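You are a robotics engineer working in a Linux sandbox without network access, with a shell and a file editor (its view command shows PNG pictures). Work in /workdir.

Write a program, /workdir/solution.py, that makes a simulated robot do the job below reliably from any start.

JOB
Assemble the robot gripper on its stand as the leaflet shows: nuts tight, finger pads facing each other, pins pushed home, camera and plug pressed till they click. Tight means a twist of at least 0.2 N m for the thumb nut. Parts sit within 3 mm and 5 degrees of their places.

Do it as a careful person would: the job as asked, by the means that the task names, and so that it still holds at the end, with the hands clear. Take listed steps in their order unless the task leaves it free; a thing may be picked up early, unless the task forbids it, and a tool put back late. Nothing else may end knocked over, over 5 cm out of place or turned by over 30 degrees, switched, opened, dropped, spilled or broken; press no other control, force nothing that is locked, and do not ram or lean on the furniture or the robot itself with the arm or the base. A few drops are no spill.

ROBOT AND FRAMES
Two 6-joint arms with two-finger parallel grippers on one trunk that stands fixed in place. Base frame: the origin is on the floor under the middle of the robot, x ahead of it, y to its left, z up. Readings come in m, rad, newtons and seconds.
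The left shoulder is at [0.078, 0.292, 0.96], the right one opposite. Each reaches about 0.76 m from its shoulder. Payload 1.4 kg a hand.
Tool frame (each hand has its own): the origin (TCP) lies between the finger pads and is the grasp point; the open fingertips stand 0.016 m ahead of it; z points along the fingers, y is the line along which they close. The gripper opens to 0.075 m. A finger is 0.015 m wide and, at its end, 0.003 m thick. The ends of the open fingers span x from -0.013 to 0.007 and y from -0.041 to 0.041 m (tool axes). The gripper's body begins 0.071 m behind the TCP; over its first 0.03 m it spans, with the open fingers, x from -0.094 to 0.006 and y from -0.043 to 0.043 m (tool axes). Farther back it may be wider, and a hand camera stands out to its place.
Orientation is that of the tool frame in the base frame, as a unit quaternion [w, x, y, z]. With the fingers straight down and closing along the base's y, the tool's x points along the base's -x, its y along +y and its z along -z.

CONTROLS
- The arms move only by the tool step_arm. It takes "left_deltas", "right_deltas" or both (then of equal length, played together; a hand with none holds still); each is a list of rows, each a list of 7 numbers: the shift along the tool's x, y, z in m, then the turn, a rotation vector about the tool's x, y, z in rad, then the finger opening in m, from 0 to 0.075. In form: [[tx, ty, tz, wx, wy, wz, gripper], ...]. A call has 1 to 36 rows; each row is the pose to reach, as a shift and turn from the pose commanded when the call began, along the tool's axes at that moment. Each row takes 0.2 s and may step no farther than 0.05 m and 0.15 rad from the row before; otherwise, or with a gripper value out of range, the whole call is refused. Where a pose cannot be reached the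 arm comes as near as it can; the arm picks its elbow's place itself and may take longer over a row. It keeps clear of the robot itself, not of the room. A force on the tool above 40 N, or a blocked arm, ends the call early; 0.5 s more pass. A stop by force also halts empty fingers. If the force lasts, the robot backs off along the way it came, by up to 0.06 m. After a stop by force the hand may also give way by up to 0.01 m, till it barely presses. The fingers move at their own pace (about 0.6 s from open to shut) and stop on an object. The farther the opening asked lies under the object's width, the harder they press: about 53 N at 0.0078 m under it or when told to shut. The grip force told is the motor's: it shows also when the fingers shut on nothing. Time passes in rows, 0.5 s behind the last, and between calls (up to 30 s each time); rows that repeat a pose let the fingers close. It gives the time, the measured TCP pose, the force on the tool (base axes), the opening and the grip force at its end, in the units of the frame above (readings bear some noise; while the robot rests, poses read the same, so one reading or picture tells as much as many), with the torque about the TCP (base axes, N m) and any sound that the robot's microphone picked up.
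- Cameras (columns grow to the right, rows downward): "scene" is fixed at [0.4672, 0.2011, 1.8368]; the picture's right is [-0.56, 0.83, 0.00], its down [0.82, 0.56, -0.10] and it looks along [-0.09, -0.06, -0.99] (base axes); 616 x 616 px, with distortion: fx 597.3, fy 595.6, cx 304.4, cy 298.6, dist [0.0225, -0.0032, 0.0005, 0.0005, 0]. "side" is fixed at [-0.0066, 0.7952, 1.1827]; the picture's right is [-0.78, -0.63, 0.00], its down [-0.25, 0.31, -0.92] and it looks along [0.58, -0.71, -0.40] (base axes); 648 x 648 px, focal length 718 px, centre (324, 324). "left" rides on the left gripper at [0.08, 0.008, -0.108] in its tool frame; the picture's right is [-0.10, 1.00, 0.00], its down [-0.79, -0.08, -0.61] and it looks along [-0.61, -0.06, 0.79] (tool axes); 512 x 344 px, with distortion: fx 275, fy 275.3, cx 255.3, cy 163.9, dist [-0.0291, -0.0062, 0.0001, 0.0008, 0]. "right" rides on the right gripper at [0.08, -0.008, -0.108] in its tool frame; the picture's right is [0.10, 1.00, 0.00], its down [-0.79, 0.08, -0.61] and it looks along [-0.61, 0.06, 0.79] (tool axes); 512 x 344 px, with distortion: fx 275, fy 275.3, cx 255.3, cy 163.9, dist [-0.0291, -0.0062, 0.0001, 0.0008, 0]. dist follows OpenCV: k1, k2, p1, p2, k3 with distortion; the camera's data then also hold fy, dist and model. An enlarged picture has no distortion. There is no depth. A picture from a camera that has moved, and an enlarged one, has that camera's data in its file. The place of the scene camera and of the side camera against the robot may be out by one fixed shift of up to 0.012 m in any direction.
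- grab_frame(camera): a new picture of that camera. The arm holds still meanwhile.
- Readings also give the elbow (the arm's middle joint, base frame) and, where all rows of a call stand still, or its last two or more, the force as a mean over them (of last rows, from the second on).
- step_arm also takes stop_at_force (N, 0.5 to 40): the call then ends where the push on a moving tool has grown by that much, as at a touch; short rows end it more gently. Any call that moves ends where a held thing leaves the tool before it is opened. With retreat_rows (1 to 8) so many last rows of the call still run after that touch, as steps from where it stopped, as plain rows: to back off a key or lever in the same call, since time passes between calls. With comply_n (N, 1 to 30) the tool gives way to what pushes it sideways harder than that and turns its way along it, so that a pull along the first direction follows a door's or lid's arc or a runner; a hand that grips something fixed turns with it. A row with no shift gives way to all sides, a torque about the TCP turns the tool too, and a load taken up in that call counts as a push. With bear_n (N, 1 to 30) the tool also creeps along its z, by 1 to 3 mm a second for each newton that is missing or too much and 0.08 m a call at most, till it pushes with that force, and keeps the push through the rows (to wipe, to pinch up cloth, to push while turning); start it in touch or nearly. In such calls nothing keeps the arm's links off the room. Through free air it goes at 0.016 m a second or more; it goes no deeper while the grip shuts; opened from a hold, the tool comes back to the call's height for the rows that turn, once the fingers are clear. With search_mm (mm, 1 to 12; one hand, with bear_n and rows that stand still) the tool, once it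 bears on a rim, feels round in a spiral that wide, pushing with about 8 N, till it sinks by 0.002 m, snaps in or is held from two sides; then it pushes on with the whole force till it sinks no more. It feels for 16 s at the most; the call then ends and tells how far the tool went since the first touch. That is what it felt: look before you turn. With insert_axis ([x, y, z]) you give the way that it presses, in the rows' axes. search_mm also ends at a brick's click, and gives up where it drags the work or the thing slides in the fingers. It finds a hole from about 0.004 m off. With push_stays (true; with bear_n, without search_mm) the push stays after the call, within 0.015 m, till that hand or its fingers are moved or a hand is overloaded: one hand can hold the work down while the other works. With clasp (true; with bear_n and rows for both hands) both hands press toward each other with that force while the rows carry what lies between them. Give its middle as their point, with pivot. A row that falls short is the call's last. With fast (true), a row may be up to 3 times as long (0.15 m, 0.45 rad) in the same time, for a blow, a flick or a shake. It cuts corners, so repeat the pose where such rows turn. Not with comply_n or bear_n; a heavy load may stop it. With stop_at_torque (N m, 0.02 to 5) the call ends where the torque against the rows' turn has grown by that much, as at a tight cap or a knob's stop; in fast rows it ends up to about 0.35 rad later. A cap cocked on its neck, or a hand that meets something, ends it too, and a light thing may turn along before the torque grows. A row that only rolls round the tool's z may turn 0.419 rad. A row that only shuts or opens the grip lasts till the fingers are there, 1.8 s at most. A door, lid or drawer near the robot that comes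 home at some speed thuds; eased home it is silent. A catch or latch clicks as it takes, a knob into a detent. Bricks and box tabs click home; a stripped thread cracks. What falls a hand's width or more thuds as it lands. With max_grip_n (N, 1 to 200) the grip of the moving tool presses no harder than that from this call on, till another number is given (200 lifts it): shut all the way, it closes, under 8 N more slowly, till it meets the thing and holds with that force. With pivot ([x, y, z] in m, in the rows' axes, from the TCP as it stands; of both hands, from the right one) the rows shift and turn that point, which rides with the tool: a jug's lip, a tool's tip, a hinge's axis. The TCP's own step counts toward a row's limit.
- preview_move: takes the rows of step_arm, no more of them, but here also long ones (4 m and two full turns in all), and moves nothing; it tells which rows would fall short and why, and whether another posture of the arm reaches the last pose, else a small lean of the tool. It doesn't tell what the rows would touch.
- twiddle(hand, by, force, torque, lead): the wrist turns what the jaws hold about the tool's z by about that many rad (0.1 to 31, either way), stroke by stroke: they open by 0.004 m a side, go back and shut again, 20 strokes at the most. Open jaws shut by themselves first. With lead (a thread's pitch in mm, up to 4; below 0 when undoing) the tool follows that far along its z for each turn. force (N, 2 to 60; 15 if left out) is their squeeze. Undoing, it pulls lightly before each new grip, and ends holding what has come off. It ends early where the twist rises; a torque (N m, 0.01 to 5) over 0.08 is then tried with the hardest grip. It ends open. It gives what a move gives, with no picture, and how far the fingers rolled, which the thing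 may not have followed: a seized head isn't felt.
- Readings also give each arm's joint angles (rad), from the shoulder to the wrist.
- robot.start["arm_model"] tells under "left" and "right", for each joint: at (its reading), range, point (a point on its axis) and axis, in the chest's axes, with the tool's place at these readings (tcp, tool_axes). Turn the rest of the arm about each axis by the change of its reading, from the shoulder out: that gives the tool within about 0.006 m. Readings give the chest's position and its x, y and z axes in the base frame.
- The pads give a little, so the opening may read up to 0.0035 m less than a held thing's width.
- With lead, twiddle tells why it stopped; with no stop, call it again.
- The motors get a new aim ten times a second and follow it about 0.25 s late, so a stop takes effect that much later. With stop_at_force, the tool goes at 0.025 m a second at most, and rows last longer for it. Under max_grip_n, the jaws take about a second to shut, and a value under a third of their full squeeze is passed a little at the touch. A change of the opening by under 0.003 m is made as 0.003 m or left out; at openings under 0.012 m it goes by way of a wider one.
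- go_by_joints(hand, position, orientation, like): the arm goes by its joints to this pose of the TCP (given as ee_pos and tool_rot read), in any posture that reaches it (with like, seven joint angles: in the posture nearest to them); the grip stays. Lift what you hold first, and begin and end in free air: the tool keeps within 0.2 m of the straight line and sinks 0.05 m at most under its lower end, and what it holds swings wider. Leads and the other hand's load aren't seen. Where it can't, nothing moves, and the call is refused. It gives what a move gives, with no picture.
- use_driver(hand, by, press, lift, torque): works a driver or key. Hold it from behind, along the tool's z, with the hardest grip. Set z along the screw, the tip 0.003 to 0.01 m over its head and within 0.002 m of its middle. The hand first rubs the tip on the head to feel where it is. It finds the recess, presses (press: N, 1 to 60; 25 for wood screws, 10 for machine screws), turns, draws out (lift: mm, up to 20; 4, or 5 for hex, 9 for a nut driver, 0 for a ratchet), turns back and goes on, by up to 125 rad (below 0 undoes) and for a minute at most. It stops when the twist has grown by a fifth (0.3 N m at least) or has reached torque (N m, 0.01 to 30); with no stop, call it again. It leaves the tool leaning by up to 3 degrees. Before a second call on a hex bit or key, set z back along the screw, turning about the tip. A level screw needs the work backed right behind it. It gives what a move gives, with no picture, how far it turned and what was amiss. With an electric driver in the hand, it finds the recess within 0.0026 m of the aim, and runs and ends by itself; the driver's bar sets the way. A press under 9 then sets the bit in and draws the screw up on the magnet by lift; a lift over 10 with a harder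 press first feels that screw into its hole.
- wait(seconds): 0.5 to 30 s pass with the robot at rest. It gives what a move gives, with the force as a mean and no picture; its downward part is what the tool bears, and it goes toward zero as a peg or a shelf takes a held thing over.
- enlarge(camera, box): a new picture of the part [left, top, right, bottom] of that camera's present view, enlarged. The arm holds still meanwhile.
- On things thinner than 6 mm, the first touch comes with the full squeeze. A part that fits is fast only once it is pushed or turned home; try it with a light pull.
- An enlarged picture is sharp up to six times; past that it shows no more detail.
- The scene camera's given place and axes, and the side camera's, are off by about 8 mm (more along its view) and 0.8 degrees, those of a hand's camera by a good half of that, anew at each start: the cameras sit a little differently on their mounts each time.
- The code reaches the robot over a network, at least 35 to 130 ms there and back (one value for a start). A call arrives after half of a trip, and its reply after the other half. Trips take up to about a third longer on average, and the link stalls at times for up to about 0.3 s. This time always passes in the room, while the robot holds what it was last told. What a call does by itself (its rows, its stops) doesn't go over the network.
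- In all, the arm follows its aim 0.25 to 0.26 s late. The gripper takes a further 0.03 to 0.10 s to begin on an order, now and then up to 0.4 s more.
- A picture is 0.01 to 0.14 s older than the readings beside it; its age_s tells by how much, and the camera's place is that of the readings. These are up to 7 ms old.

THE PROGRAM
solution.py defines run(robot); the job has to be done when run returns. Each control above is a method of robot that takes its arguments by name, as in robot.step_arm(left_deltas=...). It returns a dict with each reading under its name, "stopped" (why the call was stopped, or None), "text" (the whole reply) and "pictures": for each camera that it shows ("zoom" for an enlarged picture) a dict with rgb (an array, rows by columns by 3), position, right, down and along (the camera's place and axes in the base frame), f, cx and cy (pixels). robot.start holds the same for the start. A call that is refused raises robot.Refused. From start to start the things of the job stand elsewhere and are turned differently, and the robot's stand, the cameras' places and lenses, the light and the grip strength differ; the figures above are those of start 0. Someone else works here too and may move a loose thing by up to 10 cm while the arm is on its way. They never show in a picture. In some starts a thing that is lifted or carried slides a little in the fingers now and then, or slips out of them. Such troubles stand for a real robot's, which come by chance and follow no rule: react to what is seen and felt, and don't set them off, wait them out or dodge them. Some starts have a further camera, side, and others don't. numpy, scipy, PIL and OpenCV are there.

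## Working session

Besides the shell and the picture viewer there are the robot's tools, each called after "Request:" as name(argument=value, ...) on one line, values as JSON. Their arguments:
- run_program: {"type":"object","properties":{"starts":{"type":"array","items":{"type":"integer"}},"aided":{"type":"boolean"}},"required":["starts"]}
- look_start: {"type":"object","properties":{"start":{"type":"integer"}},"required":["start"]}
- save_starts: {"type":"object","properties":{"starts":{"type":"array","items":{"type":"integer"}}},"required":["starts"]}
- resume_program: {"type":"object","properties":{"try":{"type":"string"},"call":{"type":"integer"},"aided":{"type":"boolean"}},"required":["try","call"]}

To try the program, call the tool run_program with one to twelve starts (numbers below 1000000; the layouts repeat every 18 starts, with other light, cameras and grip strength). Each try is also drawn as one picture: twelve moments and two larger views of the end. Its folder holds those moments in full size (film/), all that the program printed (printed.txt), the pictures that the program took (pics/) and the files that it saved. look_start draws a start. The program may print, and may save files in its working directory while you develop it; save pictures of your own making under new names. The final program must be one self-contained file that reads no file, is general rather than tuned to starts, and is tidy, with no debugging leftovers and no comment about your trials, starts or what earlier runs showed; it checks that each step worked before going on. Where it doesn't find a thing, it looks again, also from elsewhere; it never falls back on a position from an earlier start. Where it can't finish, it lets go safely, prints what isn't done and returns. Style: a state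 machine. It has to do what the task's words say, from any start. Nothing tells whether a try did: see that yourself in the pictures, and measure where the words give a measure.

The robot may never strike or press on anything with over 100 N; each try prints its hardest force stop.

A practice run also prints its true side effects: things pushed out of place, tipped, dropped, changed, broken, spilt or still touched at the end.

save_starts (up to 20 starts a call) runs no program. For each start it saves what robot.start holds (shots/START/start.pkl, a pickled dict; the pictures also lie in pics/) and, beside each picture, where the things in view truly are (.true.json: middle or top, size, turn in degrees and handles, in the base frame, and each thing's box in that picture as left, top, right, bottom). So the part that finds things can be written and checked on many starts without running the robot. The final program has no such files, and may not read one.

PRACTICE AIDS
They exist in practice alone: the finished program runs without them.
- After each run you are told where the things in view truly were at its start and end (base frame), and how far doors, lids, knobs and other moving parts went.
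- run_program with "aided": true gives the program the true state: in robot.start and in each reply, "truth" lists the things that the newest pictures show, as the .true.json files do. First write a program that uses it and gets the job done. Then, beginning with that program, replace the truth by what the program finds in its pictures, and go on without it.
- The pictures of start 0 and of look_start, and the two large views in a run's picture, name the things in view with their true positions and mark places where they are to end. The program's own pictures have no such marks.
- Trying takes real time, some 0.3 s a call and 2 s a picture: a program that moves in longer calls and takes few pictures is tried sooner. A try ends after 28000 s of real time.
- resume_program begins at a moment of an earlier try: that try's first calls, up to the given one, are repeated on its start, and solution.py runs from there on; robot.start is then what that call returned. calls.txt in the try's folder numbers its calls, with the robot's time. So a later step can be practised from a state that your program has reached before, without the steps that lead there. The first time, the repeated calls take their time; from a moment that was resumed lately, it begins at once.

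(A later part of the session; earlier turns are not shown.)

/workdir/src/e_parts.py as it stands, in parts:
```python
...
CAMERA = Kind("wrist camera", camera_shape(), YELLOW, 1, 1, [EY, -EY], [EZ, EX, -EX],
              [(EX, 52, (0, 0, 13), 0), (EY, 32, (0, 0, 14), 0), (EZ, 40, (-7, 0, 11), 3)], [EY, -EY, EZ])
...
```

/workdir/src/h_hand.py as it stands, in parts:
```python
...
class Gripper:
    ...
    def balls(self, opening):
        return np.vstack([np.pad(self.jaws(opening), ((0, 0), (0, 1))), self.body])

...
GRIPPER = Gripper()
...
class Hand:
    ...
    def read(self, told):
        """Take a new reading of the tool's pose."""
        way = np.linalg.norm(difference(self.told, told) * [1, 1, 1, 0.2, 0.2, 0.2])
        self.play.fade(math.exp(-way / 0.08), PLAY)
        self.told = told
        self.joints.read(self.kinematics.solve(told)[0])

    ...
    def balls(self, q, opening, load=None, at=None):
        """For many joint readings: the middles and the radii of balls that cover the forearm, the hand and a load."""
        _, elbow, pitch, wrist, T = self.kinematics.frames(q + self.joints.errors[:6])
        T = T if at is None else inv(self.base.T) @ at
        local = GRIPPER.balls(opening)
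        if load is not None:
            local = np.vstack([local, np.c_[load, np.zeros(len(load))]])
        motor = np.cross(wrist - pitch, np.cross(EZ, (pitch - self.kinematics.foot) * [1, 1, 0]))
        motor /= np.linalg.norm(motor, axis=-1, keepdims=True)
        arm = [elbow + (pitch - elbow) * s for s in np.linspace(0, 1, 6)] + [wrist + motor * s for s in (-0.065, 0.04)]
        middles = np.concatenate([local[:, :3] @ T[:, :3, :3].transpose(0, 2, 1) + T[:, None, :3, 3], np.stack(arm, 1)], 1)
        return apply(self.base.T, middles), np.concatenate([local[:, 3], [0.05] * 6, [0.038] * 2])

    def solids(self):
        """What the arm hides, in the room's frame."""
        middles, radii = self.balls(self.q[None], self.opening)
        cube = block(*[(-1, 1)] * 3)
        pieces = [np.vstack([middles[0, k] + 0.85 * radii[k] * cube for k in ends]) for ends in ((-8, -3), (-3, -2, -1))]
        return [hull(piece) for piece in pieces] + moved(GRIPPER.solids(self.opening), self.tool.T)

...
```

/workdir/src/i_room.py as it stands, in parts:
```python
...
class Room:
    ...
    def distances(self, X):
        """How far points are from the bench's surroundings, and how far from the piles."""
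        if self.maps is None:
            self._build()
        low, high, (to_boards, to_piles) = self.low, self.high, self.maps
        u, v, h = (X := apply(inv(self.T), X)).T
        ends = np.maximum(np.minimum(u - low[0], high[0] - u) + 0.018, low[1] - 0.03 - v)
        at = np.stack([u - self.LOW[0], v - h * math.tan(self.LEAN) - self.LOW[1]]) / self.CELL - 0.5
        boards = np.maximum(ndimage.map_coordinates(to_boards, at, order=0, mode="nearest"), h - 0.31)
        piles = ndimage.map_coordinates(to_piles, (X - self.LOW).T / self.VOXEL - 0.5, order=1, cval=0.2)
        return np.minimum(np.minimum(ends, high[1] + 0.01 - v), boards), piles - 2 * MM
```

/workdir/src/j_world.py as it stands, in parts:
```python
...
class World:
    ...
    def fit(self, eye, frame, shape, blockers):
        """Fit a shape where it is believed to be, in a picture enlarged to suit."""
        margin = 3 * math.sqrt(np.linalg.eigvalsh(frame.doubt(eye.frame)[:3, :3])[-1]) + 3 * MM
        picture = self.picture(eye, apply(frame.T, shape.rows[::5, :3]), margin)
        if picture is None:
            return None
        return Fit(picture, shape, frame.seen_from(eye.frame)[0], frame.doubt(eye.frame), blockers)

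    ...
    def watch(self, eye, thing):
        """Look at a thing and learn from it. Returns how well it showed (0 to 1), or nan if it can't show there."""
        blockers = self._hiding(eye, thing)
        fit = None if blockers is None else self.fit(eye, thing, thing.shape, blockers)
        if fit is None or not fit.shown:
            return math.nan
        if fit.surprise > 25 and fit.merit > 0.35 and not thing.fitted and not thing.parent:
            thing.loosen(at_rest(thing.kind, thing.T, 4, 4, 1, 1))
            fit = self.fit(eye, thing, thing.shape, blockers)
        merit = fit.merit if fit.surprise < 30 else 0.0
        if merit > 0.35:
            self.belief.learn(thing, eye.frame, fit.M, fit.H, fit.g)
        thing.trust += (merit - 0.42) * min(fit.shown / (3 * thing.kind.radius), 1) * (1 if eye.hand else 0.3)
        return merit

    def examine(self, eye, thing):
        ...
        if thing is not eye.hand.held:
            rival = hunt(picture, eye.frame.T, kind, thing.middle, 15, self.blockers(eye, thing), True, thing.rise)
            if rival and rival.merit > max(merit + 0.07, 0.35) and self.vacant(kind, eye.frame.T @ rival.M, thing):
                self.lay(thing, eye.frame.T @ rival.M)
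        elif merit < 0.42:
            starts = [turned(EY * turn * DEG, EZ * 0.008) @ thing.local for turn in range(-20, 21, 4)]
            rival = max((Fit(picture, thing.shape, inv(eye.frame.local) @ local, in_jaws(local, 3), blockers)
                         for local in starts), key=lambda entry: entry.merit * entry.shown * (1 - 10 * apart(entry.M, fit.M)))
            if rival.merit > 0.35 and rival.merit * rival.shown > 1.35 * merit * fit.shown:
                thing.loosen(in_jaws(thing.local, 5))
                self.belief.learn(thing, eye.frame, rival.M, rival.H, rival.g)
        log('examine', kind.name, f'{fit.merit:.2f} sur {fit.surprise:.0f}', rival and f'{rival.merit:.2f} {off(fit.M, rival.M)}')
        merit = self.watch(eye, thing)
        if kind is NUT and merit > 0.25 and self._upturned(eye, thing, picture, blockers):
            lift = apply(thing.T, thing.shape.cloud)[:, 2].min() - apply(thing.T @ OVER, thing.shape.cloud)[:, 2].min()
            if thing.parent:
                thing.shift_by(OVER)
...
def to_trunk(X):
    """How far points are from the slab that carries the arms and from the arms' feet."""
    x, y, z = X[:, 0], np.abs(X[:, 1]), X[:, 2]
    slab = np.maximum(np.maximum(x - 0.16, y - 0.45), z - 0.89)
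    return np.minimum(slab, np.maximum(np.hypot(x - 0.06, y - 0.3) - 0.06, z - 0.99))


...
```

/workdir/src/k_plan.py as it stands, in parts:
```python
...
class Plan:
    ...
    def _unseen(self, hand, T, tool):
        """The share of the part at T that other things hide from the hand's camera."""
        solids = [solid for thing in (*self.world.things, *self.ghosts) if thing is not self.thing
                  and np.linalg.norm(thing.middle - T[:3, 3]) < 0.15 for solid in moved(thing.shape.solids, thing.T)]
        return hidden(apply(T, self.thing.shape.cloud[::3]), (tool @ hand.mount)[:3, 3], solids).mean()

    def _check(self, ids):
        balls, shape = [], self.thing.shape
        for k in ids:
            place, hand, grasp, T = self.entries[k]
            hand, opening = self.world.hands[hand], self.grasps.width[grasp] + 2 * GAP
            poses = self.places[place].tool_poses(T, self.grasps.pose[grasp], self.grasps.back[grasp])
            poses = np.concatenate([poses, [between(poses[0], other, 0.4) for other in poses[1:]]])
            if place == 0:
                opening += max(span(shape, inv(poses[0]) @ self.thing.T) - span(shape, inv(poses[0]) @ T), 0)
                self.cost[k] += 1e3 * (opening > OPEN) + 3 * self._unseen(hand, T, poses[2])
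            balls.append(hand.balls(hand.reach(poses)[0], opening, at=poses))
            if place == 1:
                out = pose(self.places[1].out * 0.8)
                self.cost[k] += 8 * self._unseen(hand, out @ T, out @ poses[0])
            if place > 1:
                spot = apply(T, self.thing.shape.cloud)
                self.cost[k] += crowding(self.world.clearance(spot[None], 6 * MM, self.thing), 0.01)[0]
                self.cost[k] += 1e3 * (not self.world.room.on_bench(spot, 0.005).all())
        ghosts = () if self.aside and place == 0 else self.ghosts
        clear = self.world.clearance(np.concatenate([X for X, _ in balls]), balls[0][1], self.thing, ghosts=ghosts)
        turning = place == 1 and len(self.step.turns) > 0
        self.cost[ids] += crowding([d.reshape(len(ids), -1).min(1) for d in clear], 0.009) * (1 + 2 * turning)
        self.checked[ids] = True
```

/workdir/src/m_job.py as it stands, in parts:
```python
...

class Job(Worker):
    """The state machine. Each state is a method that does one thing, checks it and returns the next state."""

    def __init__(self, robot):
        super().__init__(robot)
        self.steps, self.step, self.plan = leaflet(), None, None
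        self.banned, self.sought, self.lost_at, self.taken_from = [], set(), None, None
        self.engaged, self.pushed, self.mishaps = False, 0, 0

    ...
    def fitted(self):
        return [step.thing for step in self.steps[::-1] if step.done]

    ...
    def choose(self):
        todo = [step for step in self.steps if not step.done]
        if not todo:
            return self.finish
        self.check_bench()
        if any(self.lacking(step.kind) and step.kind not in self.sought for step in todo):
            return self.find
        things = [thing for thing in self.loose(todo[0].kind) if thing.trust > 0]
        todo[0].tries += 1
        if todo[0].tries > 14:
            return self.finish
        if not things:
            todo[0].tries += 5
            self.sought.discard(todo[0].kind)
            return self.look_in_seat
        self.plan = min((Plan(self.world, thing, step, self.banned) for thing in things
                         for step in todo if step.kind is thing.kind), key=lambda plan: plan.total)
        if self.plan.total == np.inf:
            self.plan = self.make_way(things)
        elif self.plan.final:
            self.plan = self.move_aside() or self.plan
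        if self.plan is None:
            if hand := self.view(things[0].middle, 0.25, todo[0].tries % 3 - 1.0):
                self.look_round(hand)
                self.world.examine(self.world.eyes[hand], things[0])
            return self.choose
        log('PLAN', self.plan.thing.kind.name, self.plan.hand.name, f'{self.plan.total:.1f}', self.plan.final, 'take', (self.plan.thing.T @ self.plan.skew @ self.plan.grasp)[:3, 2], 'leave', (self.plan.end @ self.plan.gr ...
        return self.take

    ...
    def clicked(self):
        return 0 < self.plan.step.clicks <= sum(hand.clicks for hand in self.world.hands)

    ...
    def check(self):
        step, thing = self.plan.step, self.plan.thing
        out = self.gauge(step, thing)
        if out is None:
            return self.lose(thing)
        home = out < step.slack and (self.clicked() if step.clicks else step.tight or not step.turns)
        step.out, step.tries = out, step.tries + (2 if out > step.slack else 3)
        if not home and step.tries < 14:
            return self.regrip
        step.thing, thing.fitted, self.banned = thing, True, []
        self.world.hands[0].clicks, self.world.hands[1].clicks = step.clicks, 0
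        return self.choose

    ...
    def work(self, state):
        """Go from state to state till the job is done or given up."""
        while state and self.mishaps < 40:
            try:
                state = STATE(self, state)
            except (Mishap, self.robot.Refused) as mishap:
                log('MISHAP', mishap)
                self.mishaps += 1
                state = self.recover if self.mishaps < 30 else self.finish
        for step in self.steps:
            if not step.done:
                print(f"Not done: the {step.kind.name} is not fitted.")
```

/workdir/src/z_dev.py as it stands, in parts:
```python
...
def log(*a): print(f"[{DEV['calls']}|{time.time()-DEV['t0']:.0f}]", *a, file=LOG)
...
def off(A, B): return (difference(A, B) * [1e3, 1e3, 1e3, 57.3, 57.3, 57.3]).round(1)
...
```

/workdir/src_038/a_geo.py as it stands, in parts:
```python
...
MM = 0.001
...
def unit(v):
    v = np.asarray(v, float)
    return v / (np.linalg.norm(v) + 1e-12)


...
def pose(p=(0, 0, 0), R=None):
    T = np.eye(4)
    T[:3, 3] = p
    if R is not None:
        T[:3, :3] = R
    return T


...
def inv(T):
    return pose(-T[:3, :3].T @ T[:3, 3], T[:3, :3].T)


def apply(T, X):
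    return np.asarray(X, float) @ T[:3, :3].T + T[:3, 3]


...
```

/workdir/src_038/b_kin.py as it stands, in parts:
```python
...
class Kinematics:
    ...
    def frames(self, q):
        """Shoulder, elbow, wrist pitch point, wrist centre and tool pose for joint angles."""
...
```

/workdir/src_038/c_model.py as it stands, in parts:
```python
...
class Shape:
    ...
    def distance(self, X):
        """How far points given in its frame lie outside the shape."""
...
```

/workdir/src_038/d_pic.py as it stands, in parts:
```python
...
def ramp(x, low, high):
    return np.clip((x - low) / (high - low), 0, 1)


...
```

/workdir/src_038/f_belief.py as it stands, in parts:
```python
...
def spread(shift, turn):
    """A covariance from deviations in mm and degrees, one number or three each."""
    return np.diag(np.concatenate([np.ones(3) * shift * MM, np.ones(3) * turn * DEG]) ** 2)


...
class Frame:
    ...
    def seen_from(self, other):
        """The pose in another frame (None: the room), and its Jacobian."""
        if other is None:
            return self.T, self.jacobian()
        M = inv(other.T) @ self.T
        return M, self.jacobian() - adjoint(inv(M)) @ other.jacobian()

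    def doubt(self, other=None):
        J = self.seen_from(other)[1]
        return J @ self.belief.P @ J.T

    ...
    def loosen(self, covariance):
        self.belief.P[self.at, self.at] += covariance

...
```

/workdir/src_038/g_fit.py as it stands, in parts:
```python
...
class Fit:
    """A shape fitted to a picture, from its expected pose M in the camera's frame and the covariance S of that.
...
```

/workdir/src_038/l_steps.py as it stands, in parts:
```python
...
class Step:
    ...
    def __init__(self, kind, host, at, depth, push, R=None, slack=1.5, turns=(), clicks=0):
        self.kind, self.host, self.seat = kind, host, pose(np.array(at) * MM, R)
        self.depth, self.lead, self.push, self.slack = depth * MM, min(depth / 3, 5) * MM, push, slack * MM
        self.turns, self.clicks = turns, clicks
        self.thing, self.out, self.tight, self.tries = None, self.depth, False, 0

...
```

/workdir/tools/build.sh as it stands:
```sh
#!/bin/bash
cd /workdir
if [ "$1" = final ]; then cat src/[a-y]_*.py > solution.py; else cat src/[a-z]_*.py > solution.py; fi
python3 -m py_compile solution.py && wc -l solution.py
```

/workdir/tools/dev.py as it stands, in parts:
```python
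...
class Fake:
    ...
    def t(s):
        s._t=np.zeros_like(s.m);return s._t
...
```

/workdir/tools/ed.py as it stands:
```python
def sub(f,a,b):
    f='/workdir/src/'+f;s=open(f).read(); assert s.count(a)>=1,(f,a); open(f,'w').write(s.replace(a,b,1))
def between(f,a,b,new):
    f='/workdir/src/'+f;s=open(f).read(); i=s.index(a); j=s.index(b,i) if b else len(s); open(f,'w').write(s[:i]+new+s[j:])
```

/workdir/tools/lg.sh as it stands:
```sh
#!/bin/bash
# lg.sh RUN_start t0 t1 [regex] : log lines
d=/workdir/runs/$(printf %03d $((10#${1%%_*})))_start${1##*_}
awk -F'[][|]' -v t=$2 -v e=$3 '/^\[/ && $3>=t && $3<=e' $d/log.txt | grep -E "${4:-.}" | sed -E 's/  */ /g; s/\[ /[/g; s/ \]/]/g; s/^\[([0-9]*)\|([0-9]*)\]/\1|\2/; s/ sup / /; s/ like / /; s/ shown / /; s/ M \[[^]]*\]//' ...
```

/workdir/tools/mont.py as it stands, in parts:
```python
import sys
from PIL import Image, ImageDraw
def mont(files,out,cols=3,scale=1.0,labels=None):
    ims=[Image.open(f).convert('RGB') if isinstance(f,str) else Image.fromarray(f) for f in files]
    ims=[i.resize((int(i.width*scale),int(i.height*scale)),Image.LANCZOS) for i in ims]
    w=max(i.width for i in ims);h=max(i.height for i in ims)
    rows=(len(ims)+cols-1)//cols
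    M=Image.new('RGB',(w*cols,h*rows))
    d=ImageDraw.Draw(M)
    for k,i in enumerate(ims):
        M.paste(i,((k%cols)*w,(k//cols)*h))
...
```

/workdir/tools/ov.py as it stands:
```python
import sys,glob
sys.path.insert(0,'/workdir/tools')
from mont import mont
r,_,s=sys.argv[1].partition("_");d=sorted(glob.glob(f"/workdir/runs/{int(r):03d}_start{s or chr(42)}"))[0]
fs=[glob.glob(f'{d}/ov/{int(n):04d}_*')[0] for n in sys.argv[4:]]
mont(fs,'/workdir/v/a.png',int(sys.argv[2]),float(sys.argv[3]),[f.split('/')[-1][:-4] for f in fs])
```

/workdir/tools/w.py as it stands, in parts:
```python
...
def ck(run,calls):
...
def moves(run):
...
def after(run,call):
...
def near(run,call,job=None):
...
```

```bash
cd /workdir && python3 tools/ov.py 38_47 3 0.9 475 478 480 491 500 501 && W=170 tools/lg.sh 38_47 1730 1913 'at ' | awk '{print $1,$4,$5,$6,$7,$8,$9,$10}' | tr '\n' ';' | cut -c1-1500
```

```text
1020|1730 [0. 0.] [0.253 -0.73] [-0. -0.6 28.5;1024|1738 [-0.25 0.75] [0.038 0.954] [0.7 1.1 28.5;1028|1745 [-1.5 -0.25] [-1.349 -1.337] [-1.9 -1.1 28.4;1032|1751 [1.75 0.25] [0.287 -0.182] [0.5 0.3 28.7;1036|1757 [-1.75 1.] [-2.056 0.163] [-1.9 0.3 28.6;1040|1764 [2. 0.5] [2.043 -1.544] [1.7 -0.9 28.4;1043|1769 [1.75 1.25] [1.639 0.413] [1.2 0.2 28.6;1047|1775 [-0.75 2.25] [-2.09 -0.146] [-2. 0.9 28.5;1051|1782 [-0.5 2.25] [-0.976 2.149] [-1.2 2.4 28.5;1055|1787 [1.5 2.25] [0.589 1.205] [0.6 2.8 28.2;1070|1802 [0. 0.] [-0.765 -1.079] [-1.2 -0.3 28.6;1074|1809 [0.5 0.75] [0.697 0.38] [1. 0.8 28.7;1078|1816 [-1.25 1.25] [-1.692 0.47] [-1.7 1.1 28.4;1081|1822 [1.5 -1.5] [1.016 -3.388] [0.6 -2.6 28.4;1085|1828 [0. 2.25] [-0.473 -0.768] [-0.4 1.3 28.5;1089|1834 [0. 2.25] [-1.235 0.745] [-1.3 2. 28.7;1093|1841 [2.25 -0.5] [2.029 -2.128] [2.3 -0.9 28.3;1097|1848 [0.75 2.25] [1.08 0.796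] [0.9 1.4 28.6;1100|1854 [0. 2.75] [0.259 2.178] [-0.1 2.5 28.6;1104|1860 [3. 0.25] [1.901 -0.316] [1.9 0.4 28.6;1108|1866 [-2.5 -2.] [-4.811 -4.386] [-4.6 -3.8 29.2;1112|1872 [-2.5 -2.] [-3.391 -4.126] [-2.8 -2.8 28.4;1116|1880 [-2.75 -1.5] [-3.426 -3.898] [-3.8 -3.1 28.7;1119|1885 [-2.75 -1.25] [-3.275 -3.476] [-4. -2.6 28.6;1123|1893 [-3. -1.] [-3.689 -3.31] [-4.2 -2.4 28.6;
```

View /workdir/v/a.png

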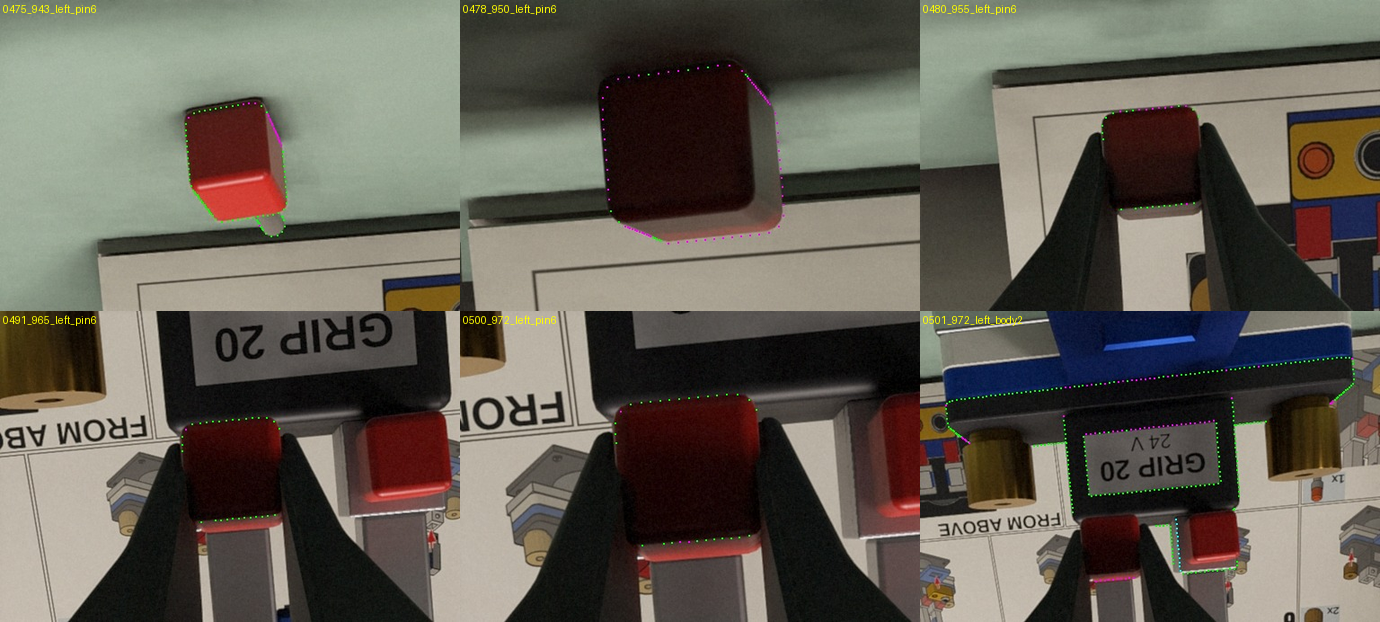

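```bash
cd /workdir && W=190 tools/lg.sh 38_70 1773 1944 'STATE|PLAN|examine|at |heard|seat' | head -40; grep -h -o 'heard: [^.]*' runs/03[68]*/log.txt | sort | uniq -c; python3 tools/st.py 38_51
```

```text
1064|1773 PLAN link plug right 4.1 True take [-0.026 -0.581 -0.813] leave [0.661 -0.381 -0.646] [0.458 -0.055 0.802]
1064|1773 STATE take
1069|1780 examine link plug 0.46 sur 2 0.53 [-0.1 -0.4 -0.2 0.8 5. 179.3]
1089|1813 mv r 5 [21.9 -0.5 -29. 0. 0.1 -0.3 0.] F [-0.7, 1.1, -1.8] o 13.3 51.7 the right forearm leant on something, up to 5 N heard: pop
1089|1813 STATE carry
1090|1815 examine link plug 0.63 sur 4 None
1090|1815 STATE bring
1092|1826 examine link plug 0.53 sur 1 None
1099|1833 STATE enter
1101|1836 examine link plug 0.55 sur 1 None
1118|1862 at peck [0. 0.] [0.632 0.272] [0.7 -0.4 6.6 -0.2 -0.2 0.2]
1119|1868 at more [0.4 -1.2 3.8 -0.5 -0.3 0.4]
1120|1872 at ease [-0.5 0.6 7.2 0.5 0. -0.2]
1124|1884 at peck [-0.75 -0.25] [-0.352 -0.291] [-0.8 -1.1 7.3 -0.4 -0.2 0.1]
1128|1896 at peck [-0.75 1.] [-0.14 2.743] [0.4 0.9 6.4 -0.2 0.2 -0.]
1129|1902 at more [0.5 -0.4 -0.1 -1.1 -0.5 0.5]
1130|1907 at ease [0.5 2.2 4.2 0.8 -0.5 -0.1]
1130|1907 STATE press
1131|1910 at [0.3 1.3 3.2 0.5 -0.3 -0.1]
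1132|1915 at 6 [0.1 0.3 1.3 0. -0.4 0.2]
1133|1919 at 10 [-0.2 -0.7 -0.4 -0.4 -0.4 0.3]
1134|1924 at 15 [0.2 -1.4 -2. -0.5 -0. 0.2]
1135|1930 mv r 5 [22.8 -9.3 5.6 1.5 3.4 -2.6 0.] F [-0.2, -1.7, 14.9] o 12.6 51.9 heard: snap, snap
1135|1930 at 19 [-1.7 -4.4 -7.3 -1.3 0.2 0.7]
1136|1936 at ease [-0.3 0.9 -0.9 0.2 0.6 -0.]
1136|1936 STATE release
1138|1939 STATE check
1147|1944 seat [0.3 -0.1 -0.8 -0. 0. -0.] 0.20044643288094563
1147|1944 STATE choose
1147|1944 STATE finish
      1 heard: pop
     13 heard: snap
      2 heard: snap stops so far: 1, the hardest at 40 N
      2 heard: snap stops so far: 2, the hardest at 40 N
      1 heard: snap, snap
      1 heard: thud
038_start51 SURVEY FIND223 FIND254 | 357 plat r2 p1 z1.1 | 422 brac r2 p1 z0.5 | 473 body l0 !stopped in row 5 (left hand): the held thing left the tool;  RECOVER PUT_BACK !stopped in row 2 (left hand): the force on the tool passed i RECOVER | 592 body r0 p1 z0.6 | 659 nut r2 p1 s32 z0.4 | 964 nut r6~ | 1012 nut l2 p1 s36 z0.8 | 1461 fing l0 p1 z-0.2 | 1539 fing l4~ | 1572 fing r0 p1 z-0.3 | 1643 pin r3 p1 z1.0 | 1740 pin r8~ BACK_OFF | 1764 pin r8~ BACK_OFF | 1780 pin r11~ | 1816 pin r3 p1 z0.9 | 1893 came l32~ BACK_OFF | 1929 came l35~ BACK_OFF | 1961 came l37~ !something holds the hand back RECOVER | 1984 came l38~ BACK_OFF | 2024 came l40~ !something holds the hand back RECOVER | 2044 came l41~ BACK_OFF | 2074 came l43~ !something holds the hand back RECOVER | 2097 came l44~ BACK_OFF | 2132 came l47~ !something holds the hand back RECOVER | 2166 came l50~ | 2176 came l44~ | 2190 came l50~ !something holds the hand back RECOVER | 2208 came l46~ !something holds the hand back RECOVER | 2230 came l50~ !something holds the hand back RECOVER 
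```

```bash
cd /workdir && export OMP_NUM_THREADS=1; W=200 tools/lg.sh 38_70 1773 1815 'mv' | cut -c1-200; python3 - <<'E'
exec(open('/workdir/tools/w.py').read())
job=ck('38_70',1064)
for c in (1072,1080,1087,1088,1089): 
    try: near('38_70',c,job)
    except KeyError: pass
print(len(GRIPPER.balls(.02)))
E
grep -h 'leant' runs/03[68]*/log.txt | sed -E 's/.*(the (left|right) [a-z ]* leant.{0,40}).*/\1/' | sort | uniq -c; grep -c leant runs/03[68]*/log.txt
```

```text
1065|1777 mv r 15 [14.6 54.4 -28.6 27.5 28.9 -84. 54.5] F [-6.2, -5.2, 1.7] o 54.7 0.1 
1070|1781 mv r 3 [5.3 -1.7 59.2 -0.5 1.7 0.7 54.5] F [3.9, 4.5, -2.5] o 54.7 0.1 
1072|1783 mv r 3 [-0.8 0.8 21.8 -0.3 0.5 0.3 54.5] F [0.9, 2.3, -0.4] o 54.7 0.0 
1074|1785 mv r 1 [-0.2 0. 4.2 -0.1 0.4 0.4 54.5] F [-4.9, -3.2, 3.1] o 54.7 0.0 
1075|1787 mv r 1 [-0.4 -1.6 0.2 0. -0. -0.3 54.5] F [-3.1, -0.7, 1.3] o 54.7 0.1 
1076|1789 mv r 1 [0.4 2.6 2.7 -0.7 -0. -0.1 54.5] F [1.6, 3.9, 2.8] o 54.7 0.1 
1077|1790 mv r 1 [2.5 0.1 -0. -0.1 0.6 0.2 54.5] F [-2.6, 1.5, 1.0] o 54.7 0.0 
1079|1792 mv r 1 [0.1 -1. 0. 0. 0.3 0.2 54.5] F [-2.2, -0.6, 1.6] o 54.7 0.1 
1080|1794 mv r 1 [-0.8 1.4 2.7 -0.4 -0.3 -0.3 54.5] F [-1.8, 1.0, 1.8] o 54.7 0.0 
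1081|1795 mv r 1 [0.4 -0.1 0.9 -0. 0. 0.1 54.5] F [-1.3, 0.9, 2.3] o 54.7 0.1 
1082|1797 mv r 1 [0.3 0.1 1. -0.1 0. 0.1 54.5] F [-0.7, 0.6, 0.5] o 54.7 0.0 
1084|1800 mv r 1 [1.7 -0.2 0.5 0. 0.7 0. 54.5] F [0.9, 1.9, 1.2] o 54.7 0.1 
1085|1802 mv r 1 [0.8 0.2 0.2 -0.1 0.2 0.3 54.5] F [-0.6, 1.6, 1.3] o 54.7 0.4 
1086|1804 mv r 1 [-0.9 -0.2 -0.1 -0.4 -0.4 -0.3 54.5] F [-3.9, -1.2, 2.1] o 54.7 0.1 the right forearm leant on something, up to 5 N
1087|1806 mv r 1 [1.5 -2. -2.3 0.7 -0.2 0.5 54.5] F [4.2, 4.5, -1.0] o 54.7 0.0 the right forearm leant on something, up to 4 N
1088|1809 mv r 3 [-0.4 0.3 -0.3 0.1 0. -0.1 0.] F [-2.86, -0.06, 1.72] o 13.3 52.0 
1089|1813 mv r 5 [21.9 -0.5 -29. 0. 0.1 -0.3 0.] F [-0.7, 1.1, -1.8] o 13.3 51.7 the right forearm leant on something, up to 5 N heard: pop
      2 the left forearm leant on something, up to 4 N stops so far: 1
      4 the left forearm leant on something, up to 5 N stops so far: 1
      6 the left forearm leant on something, up to 6 N stops so far: 1
      1 the left forearm leant on something, up to 7 N
      2 the left forearm leant on something, up to 7 N stops so far: 1
      4 the left forearm leant on something, up to 8 N stops so far: 1
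      2 the left forearm leant on something, up to 9 N stops so far: 1
      1 the right forearm leant on something, up to 4 N
      2 the right forearm leant on something, up to 5 N
      1 the right forearm leant on something, up to 5 N heard: pop
      2 the right forearm leant on something, up to 5 N stops so far: 1
runs/036_start38/log.txt:0
runs/036_start40/log.txt:0
runs/036_start42/log.txt:0
runs/036_start43/log.txt:0
runs/036_start45/log.txt:0
runs/036_start52/log.txt:0
runs/038_start44/log.txt:0
runs/038_start46/log.txt:0
runs/038_start47/log.txt:0
runs/038_start48/log.txt:0
runs/038_start49/log.txt:1
runs/038_start50/log.txt:0
runs/038_start51/log.txt:22
runs/038_start53/log.txt:0
runs/038_start63/log.txt:1
runs/038_start70/log.txt:3Traceback (most recent call last):
  File "<stdin>", line 2, in <module>
  File "<string>", line 6, in ck
IndexError: list index out of range
```

```bash
cd /workdir && export OMP_NUM_THREADS=1; grep -n leant runs/038_start49/log.txt runs/038_start63/log.txt | cut -c1-60; python3 - <<'E'
exec(open('/workdir/tools/w.py').read())
job=after('38_70',1086)
for c in (1086,1087,1089): near('38_70',c,job)
w=job.world;h=w.hands[1];print([x.round(3) for x in h.kinematics.frames(h.q)[:4]], w.stand.middle, [t.middle for t in w.things if t.kind is CAMERA])
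print(len(GRIPPER.balls(.02)))
E
ls runs/038_start70/film
```

```text
runs/038_start49/log.txt:764:[569|1000]    mv l 3 [ 4.8  2.8
runs/038_start63/log.txt:1719:[1148|2184]    mv r 22 [ -42.1
38_70 1086 q [ 0.657  1.147  1.357  1.117  2.005 -0.668] aim-q [-22.  18.  12.   3.  -0.  -5.]
[[-0.042 -0.998 -0.041  0.362]
 [-0.785  0.058 -0.617 -0.172]
 [ 0.618  0.006 -0.786  0.734]]
[('camera bracket', 16.0, 625), ('wrist camera', 5.2, 625), ('link plug', 24.7, 625)] top -0.0061 459 [0.186, 0.141] 0.094
38_70 1087 q [ 0.658  1.142  1.364  1.107  2.01  -0.664] aim-q [-23.  12.  13.   6.   3.  -5.]
[[-0.05  -0.998 -0.032  0.363]
 [-0.786  0.059 -0.615 -0.172]
 [ 0.616 -0.006 -0.788  0.735]]
[('camera bracket', 17.0, 625), ('wrist camera', 5.8, 625), ('link plug', 25.1, 625)] top -0.0054 203 [0.186, 0.141] 0.096
38_70 1089 q [ 0.65   1.07   1.398  1.174  2.012 -0.674] aim-q [-13.  -9.  -2.  12.   3.   0.]
[[-0.033 -0.998 -0.054  0.359]
 [-0.775  0.059 -0.63  -0.179]
 [ 0.632  0.021 -0.775  0.763]]
[('camera bracket', 22.3, 542), ('wrist camera', 19.4, 625), ('link plug', 25.1, 625)] top 0.0205 459 [0.2, 0.136] 0.092
[array([ 0.076, -0.288,  0.96 ]), array([ 0.26 , -0.148,  1.087]), array([ 0.42 , -0.027,  0.933]), array([ 0.391, -0.048,  0.868])] [ 0.514 -0.04   0.762] [array([ 0.457, -0.04 ,  0.796])]
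618
00_0s.png
01_30s.png
02_81s.png
03_136s.png
04_194s.png
05_271s.png
06_423s.png
07_588s.png
08_727s.png
09_860s.png
10_1058s.png
11_1177s.png
```

```bash
cd /workdir && export OMP_NUM_THREADS=1; sed -n 764p runs/038_start49/log.txt | cut -c1-250;  sed -n 1719p runs/038_start63/log.txt| cut -c1-250; python3 - <<'E'
exec(open('/workdir/tools/w.py').read())
near('38_49',569)
m=moves('38_63')[1148];job=after('38_63',1148);w=job.world;h=w.hands[1]
Q=m['aims']-m['sag'];X,r=h.balls(Q,m['o'])
for t in w.things:
    d=np.array([t.shape.distance(apply(inv(t.T),x))-r for x in X])
    if d.min()<0.03: print(t.kind.name,d.min().round(4),np.unravel_index(d.argmin(),d.shape))
for d in w.room.distances(X.reshape(-1,3)): d=d.reshape(len(Q),-1)-r;print(d.min().round(4),np.unravel_index(d.argmin(),d.shape))
d=to_trunk(X.reshape(-1,3)).reshape(len(Q),-1)-r;print(d.min())
E
W=120 tools/lg.sh 38_63 2170 2190 'STATE|PLAN|route|mv'
```

```text
[569|1000]    mv l 3 [ 4.8  2.8 57.1 -0.1  0.5  0.2 48. ]  F [-6.1, 1.1, 1.2] M [0.01, 0.04, 0.0] o 47.7 0.1  the left forearm leant on something, up to 7 N
[1148|2184]    mv r 22 [ -42.1  125.1  271.1  -68.1  -10.6 -129.6   75. ]  F [3.1, 0.4, -0.3] M [-0.05, 0.1, -0.03] o 74.8 0.1  the right forearm leant on something, up to 5 N
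38_49 569 q [0.242 1.157 0.974 0.884 1.224 1.756] aim-q [  4.  17. -15.   9.  -1.  -1.]
[[-0.006 -1.     0.     0.558]
 [-0.938  0.005 -0.347  0.082]
 [ 0.347 -0.002 -0.938  0.772]]
[('stand', 24.4, 46), ('camera bracket', 15.3, 150), ('gripper body', 9.8, 192), ('spacer plate', 19.3, 131), ('thumb nut', 16.0, 220)] top 0.0369 9 [0.006, 0.148] 0.126
-0.0859 (np.int64(3), np.int64(619))
0.0545 (np.int64(21), np.int64(243))
0.04825642786569253
1145|2172 PLAN wrist camera right 8.0 False take [-0.073 0.761 -0.645] leave [-0.321 0.557 -0.766] [0.29 -0.14 0.729]
1145|2172 STATE take
1146|2177 mv l 29 [159.4 -207.9 -635. 89.5 11.7 145.7 68.9] F [-0.3, -1.5, -2.1] o 68.8 0.2 
1147|2179 mv r 7 [115.8 32.4 -8.2 -5.4 5.8 -48.5 30.9] F [-1.4, -0.8, -0.6] o 30.9 0.1 
1147|2179 route 2 4740.6
1148|2184 mv r 22 [-42.1 125.1 271.1 -68.1 -10.6 -129.6 75.] F [3.1, 0.4, -0.3] o 74.8 0.1 the right forearm leant on so
1153|2189 mv r 1 [0. 3.7 9.5 0.2 -0.7 0.9 75.] F [-0.3, -0.8, 1.0] o 74.8 0.0 
1155|2190 mv r 5 [0. 0.9 36.2 -0.1 -0.3 -0.1 75.] F [0.4, -1.2, 0.6] o 74.8 0.0 
```

```bash
cd /workdir && python3 - <<'E'
import cv2,glob,numpy as np
ims=[]
for n in range(18):
    f=glob.glob(f'shots/{n}/pics/*scene.png')[0];im=cv2.resize(cv2.imread(f),(250,250),interpolation=cv2.INTER_AREA);cv2.putText(im,str(n),(5,20),0,0.7,(0,255,255),2);ims.append(im)
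cv2.imwrite('v/a.png',np.vstack([np.hstack(ims[k:k+6]) for k in range(0,18,6)]))
E
```

```text
(no output)
```

View /workdir/v/a.png

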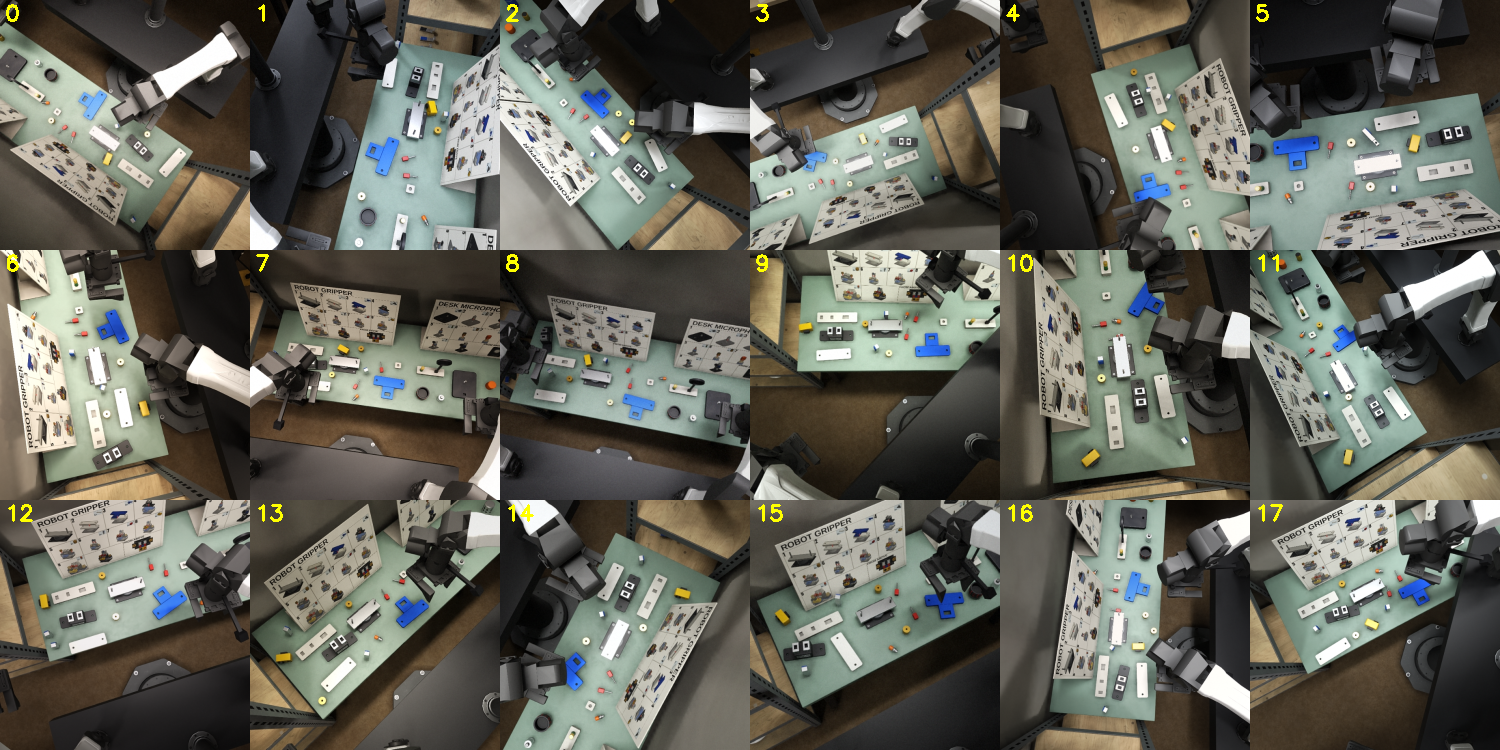

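```bash
cd /workdir && cat > /tmp/e6.py <<'E'
exec(open('/workdir/tools/ed.py').read())
sub('i_room.py','''        ends = np.maximum(np.minimum(u - low[0], high[0] - u) + 0.018, low[1] - 0.03 - v)
''','''        ends = np.maximum(np.minimum(u - low[0], np.maximum(high[0] - u, h - 0.24)) + 0.018, low[1] - 0.03 - v)
''')
sub('i_room.py','''"""How far points are from the bench's surroundings, and how far from the piles."""''','''"""How far points are from the shelf, the wall, the leaflets and the unseen rest of the bench; and from the piles."""''')
sub('h_hand.py','[0.05] * 6, [0.038] * 2','[0.057] * 6, [0.046] * 2')
sub('h_hand.py','0.85 * radii[k] * cube','0.73 * radii[k] * cube')
sub('j_world.py','rival.merit * rival.shown > 1.35 * merit * fit.shown:','rival.merit * rival.shown > 1.35 * merit * fit.shown + 5 * MM:')
sub('k_plan.py','''                self.cost[k] += 8 * self._unseen(hand, out @ T, out @ poses[0])
''','''                end_on = unit((self.grasps.pose[grasp] @ hand.mount)[:3, 3] - self.thing.kind.middle)[2]
                self.cost[k] += 8 * self._unseen(hand, out @ T, out @ poses[0]) + 2 * ramp(end_on, 0.96, 0.995)
''')
sub('m_job.py','''        home = out < step.slack and (self.clicked() if step.clicks else step.tight or not step.turns)
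        step.out, step.tries = out, step.tries + (2 if out > step.slack else 3)
        if not home and step.tries < 14:''','''        step.home = out < step.slack and (self.clicked() if step.clicks else step.tight or not step.turns)
        step.out, step.tries = out, step.tries + (3 if out > step.slack else 4)
        if not step.home and step.tries < TRIES:''')
sub('m_job.py','''        if todo[0].tries > 14:''','''        if todo[0].tries > TRIES:''')
sub('m_job.py','''class Job(Worker):''','''TRIES = 20


class Job(Worker):''')
sub('m_job.py','''        for step in self.steps:
            if not step.done:
                print(f"Not done: the {step.kind.name} is not fitted.")''','''        for step in self.steps[1:]:
            if not step.done or not step.home:
                print(f"Not done: the {step.kind.name} is {'in its seat, but not surely home' if step.done else 'not fitted'}.")''')
sub('l_steps.py','''        self.thing, self.out, self.tight, self.tries = None, self.depth, False, 0''','''        self.thing, self.out, self.tight, self.home, self.tries = None, self.depth, False, False, 0''')
E
python3 /tmp/e6.py; W=150 tools/lg.sh 38_51 1740 1816 'STATE|PLAN|examine|servo|fit#.*pin' | head -40;W=150 tools/lg.sh 38_63 235 312 'STATE|PLAN|examine|servo|fit#.*nut| 0\.\]' | head -20
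```

```text
959|1740 PLAN lock pin right 7.6 False take [0.003 0.001 -1.] leave [-0. -0. -1.] [0.363 -0.177 0.727]
959|1740 STATE take
963|1749 examine lock pin 0.68 sur 6 0.69 [-0. -0.1 0. -0.3 0. 0.1]
963|1749 fit#424 right pin6 0.74 0.87 142 sur 6 z2.9 d [-1.3 -0.1 0.2 -0.1 0. -0.1] sd 0.9 0.4
965|1751 fit#425 right pin6 0.80 0.90 140 sur 2 z3.3 d [0.7 0.3 -0.7 -0. -0.1 0.1] sd 0.8 0.4
965|1751 servo [0.5 -2.6 1.5 0.4 -0. 0.]
967|1754 fit#426 right pin6 0.12 0.72 140 sur 0 z3.3 d [0.4 -0. 0.3 0. -0.1 0.] sd 0.5 0.4
967|1754 servo [-0.1 -0.3 -0.1 -0. -0. 0.1]
967|1754 STATE back_off
969|1758 examine lock pin 0.63 sur 0 0.64 [-0. -0. 0. -0.1 0. 0.2]
969|1758 fit#427 right pin6 0.69 0.87 144 sur 0 z3.1 d [0.5 -0.1 -1.2 -0.1 -0.4 0.] sd 3.3 3.1
969|1758 STATE choose
972|1764 PLAN lock pin right 8.2 False take [0.288 -0.182 -0.94] leave [0. 0.342 -0.94] [0.35 0.141 0.727]
972|1764 STATE take
976|1769 examine lock pin 0.71 sur 1 0.73 [0. 0.5 0.5 -0. -0. 0.2]
976|1769 fit#432 right pin6 0.73 0.95 134 sur 1 z3.2 d [-0.2 -0.1 0.4 -0.1 -0. 0.1] sd 1.0 0.7
978|1771 fit#433 right pin6 0.76 0.97 130 sur 3 z3.9 d [0.1 -0.3 0.5 -0.1 -0. 0.3] sd 0.9 0.6
978|1771 servo [-0.7 3.4 -1.2 -0.2 -0.3 -0.1]
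981|1772 fit#434 right pin6 0.17 0.85 130 sur 2 z4.0 d [0.7 -0.4 0.4 -0. -0.3 0.1] sd 0.6 0.5
981|1772 servo [-1.3 1.4 -0.5 -0.1 -0.3 0.3]
981|1772 STATE back_off
983|1774 examine lock pin 0.71 sur 0 0.72 [0. 0.4 0.4 0.1 -0. 0.1]
983|1774 fit#435 right pin6 0.74 0.95 134 sur 0 z3.2 d [0.4 0.1 0.5 -0.1 -0. 0.2] sd 3.3 3.1
983|1774 STATE choose
986|1780 PLAN lock pin right 10.6 False take [-0.004 0.001 -1.] leave [-0. -0. -1.] [0.363 -0.177 0.727]
986|1780 STATE take
990|1784 examine lock pin 0.75 sur 10 0.75 [-0.1 0.1 0. 0.2 0.1 -0.]
990|1784 fit#440 right pin6 0.81 0.87 142 sur 10 z2.9 d [-1.7 -0.2 0.7 -0.1 0.4 -0.2] sd 1.0 0.7
992|1785 fit#441 right pin6 0.81 0.91 140 sur 0 z3.2 d [0.3 -0.3 0.1 -0.1 0.1 -0.] sd 0.9 0.6
992|1785 servo [0.5 -2.1 2.2 -0.2 -0.1 -0.2]
995|1787 fit#442 right pin6 0.84 0.91 140 sur 4 z3.3 d [0.3 0.3 0. -0. 0.1 -0.] sd 0.6 0.5
995|1787 servo [-0.8 0.2 -1.8 0. -0. -0.2]
997|1788 fit#443 right pin6 0.85 0.91 138 sur 0 z3.1 d [0.6 -0. 0.2 0. -0.1 0.] sd 0.6 0.5
997|1788 servo [0.1 -0.3 4.1 0.2 0.2 0.2]
1000|1790 fit#444 right pin6 0.71 0.98 138 sur 4 z3.1 d [0.1 -0.3 0.7 -0.1 -0. -0.] sd 0.5 0.5
1000|1790 servo [1.2 -0.1 1. 0.1 0.2 -0.2]
1004|1792 fit#445 right pin6 0.84 0.92 138 sur 4 z3.1 d [0.4 -0.1 0.4 -0. -0.1 0.] sd 0.5 0.4
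1004|1792 servo [1.1 -0.5 0.2 0.1 0.1 0.1]
1009|1796 STATE carry
1010|1797 examine lock pin 0.65 sur 0 None
170|235 PLAN thumb nut right 21.9 False take [0.282 0.194 -0.94] leave [0. 0.342 -0.94] [0.335 -0.08 0.72]
170|235 STATE take
176|251 examine thumb nut 0.51 sur 0 0.52 [0.1 -0. -0.1 -0.3 -0.2 -8.3]
176|251 fit#85 right nut8 0.64 0.67 54 sur 0 z3.7 d [0. 0.1 0. -0. 0. -0.1] sd 0.4 3.3
178|253 fit#86 right nut8 0.57 0.49 33 sur 0 z3.7 d [-0.1 -0. 0.1 -0. -0.1 -0.] sd 1.5 3.1
178|253 servo [-0.9 0.8 1.3 0.1 -0.2 0.]
179|254 servo [0.2 -1. 2.5 0.1 -0. 0.2]
182|256 servo [0.3 -0.3 -0.1 0.1 0.1 -0.]
184|257 STATE back_off
186|260 examine thumb nut 0.02 sur 0 0.57 [9.7 -11.3 0.2 -0.4 -0.3 -15.7]
187|261 fit#87 right nut8 0.64 0.73 123 sur 0 z1.8 d [0.5 0.6 0.3 0.1 -0.1 0.3] sd 21.2 5.1
187|262 STATE choose
194|268 fit#94 scene nut9 0.78 0.98 179 sur 0 z6.0 d [-0. -0. -0. 0. 0. -0.1] sd 0.4 2.0
194|312 PLAN thumb nut right 19.0 False take [0.341 -0.015 -0.94] leave [0.242 -0.242 -0.94] [0.335 -0.08 0.72]
194|312 STATE take
```

```bash
cd /workdir && python3 tools/ov.py 38_51 3 0.9 425 426 427 433 434 435; W=150 tools/lg.sh 38_51 1749 1758 'mv'; W=150 tools/lg.sh 38_51 1769 1774 'mv'
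```

```text
964|1750 mv r 3 [8.6 7. 52.2 -0.4 0.1 -0.1 55.] F [5.7, 1.9, 0.3] o 54.9 0.0 stops so far: 1, the hardest at 40 N
966|1753 mv r 1 [-5.7 -3. -4.8 -0.2 -0.7 0.3 55.] F [2.5, 0.1, -0.6] o 54.9 0.1 stops so far: 1, the hardest at 40 N
968|1757 mv r 8 [-4.7 2.4 -71.2 0. 0. -0.1 55.] F [5.2, 1.8, -0.8] o 54.9 0.1 stops so far: 1, the hardest at 40 N
977|1770 mv r 3 [3.3 -8.2 49.9 0.8 0.6 0.1 55.] F [4.1, 3.1, -1.5] o 54.9 0.1 stops so far: 1, the hardest at 40 N
979|1771 mv r 1 [2.6 4.1 -2. -0. -0.3 -0.3 55.] F [1.1, 1.4, -0.5] o 54.9 0.0 stops so far: 1, the hardest at 40 N
980|1772 mv r 1 [-0. 0.9 -0.6 -0.4 0.3 -0.2 55.] F [-5.5, -2.6, 0.6] o 54.9 0.2 stops so far: 1, the hardest at 40 N
982|1773 mv r 5 [-4.7 2.6 -49.4 -0.3 -0.5 0.2 55.] F [1.0, 0.7, -0.5] o 54.9 0.0 stops so far: 1, the hardest at 40 N
```

View /workdir/v/a.png

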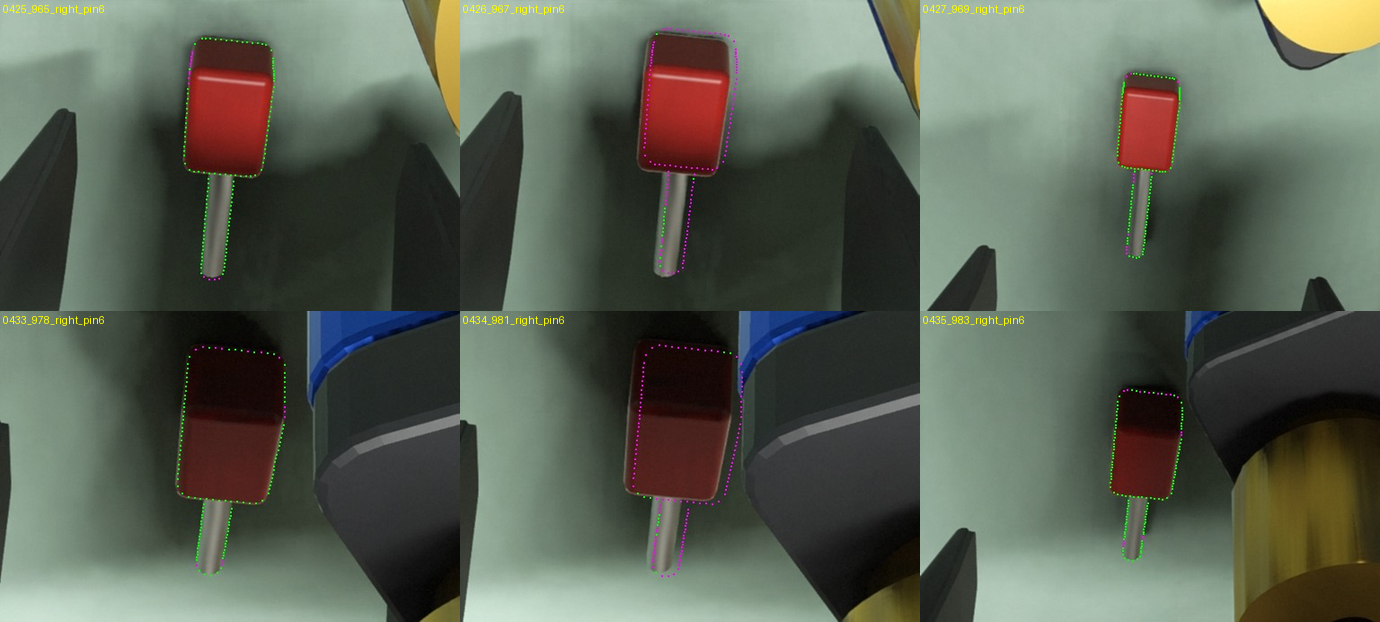

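```bash
cd /workdir && cat > /tmp/e7.py <<'E'
exec(open('/workdir/tools/ed.py').read())
sub('j_world.py','''        if fit.surprise > 25 and fit.merit > 0.35 and not thing.fitted''','''        if eye.hand and thing is not eye.hand.held and fit.merit < 0.4:
            slack = spread(1.2, 0.1)
            wider = Fit(fit.picture, thing.shape, thing.seen_from(eye.frame)[0], thing.doubt(eye.frame) + slack, blockers)
            if wider.merit > max(fit.merit + 0.17, 0.38):
                log('wider', f'{fit.merit:.2f} {wider.merit:.2f}', off(fit.M, wider.M))
                eye.hand.play.loosen(slack)
                fit = wider
        if fit.surprise > 25 and fit.merit > 0.35 and not thing.fitted''')
E
python3 /tmp/e7.py; tools/build.sh; export OMP_NUM_THREADS=1; nproc; ls -d runs/03[0-8]_* | tr '\n' ' '
```

```text
2867 solution.py
1
runs/030_start0 runs/031_start0 runs/032_start0 runs/033_start0 runs/034_start1 runs/034_start2 runs/034_start3 runs/034_start4 runs/035_start20 runs/035_start22 runs/035_start23 runs/035_start24 runs/035_start25 runs/035_start26 runs/035_start27 runs/036_start38 runs/036_start40 runs/036_start42 runs/036_start43 runs/036_start45 runs/036_start52 runs/037_start45 runs/038_start44 runs/038_start46 runs/038_start47 runs/038_start48 runs/038_start49 runs/038_start50 runs/038_start51 runs/038_start53 runs/038_start63 runs/038_start70 
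```

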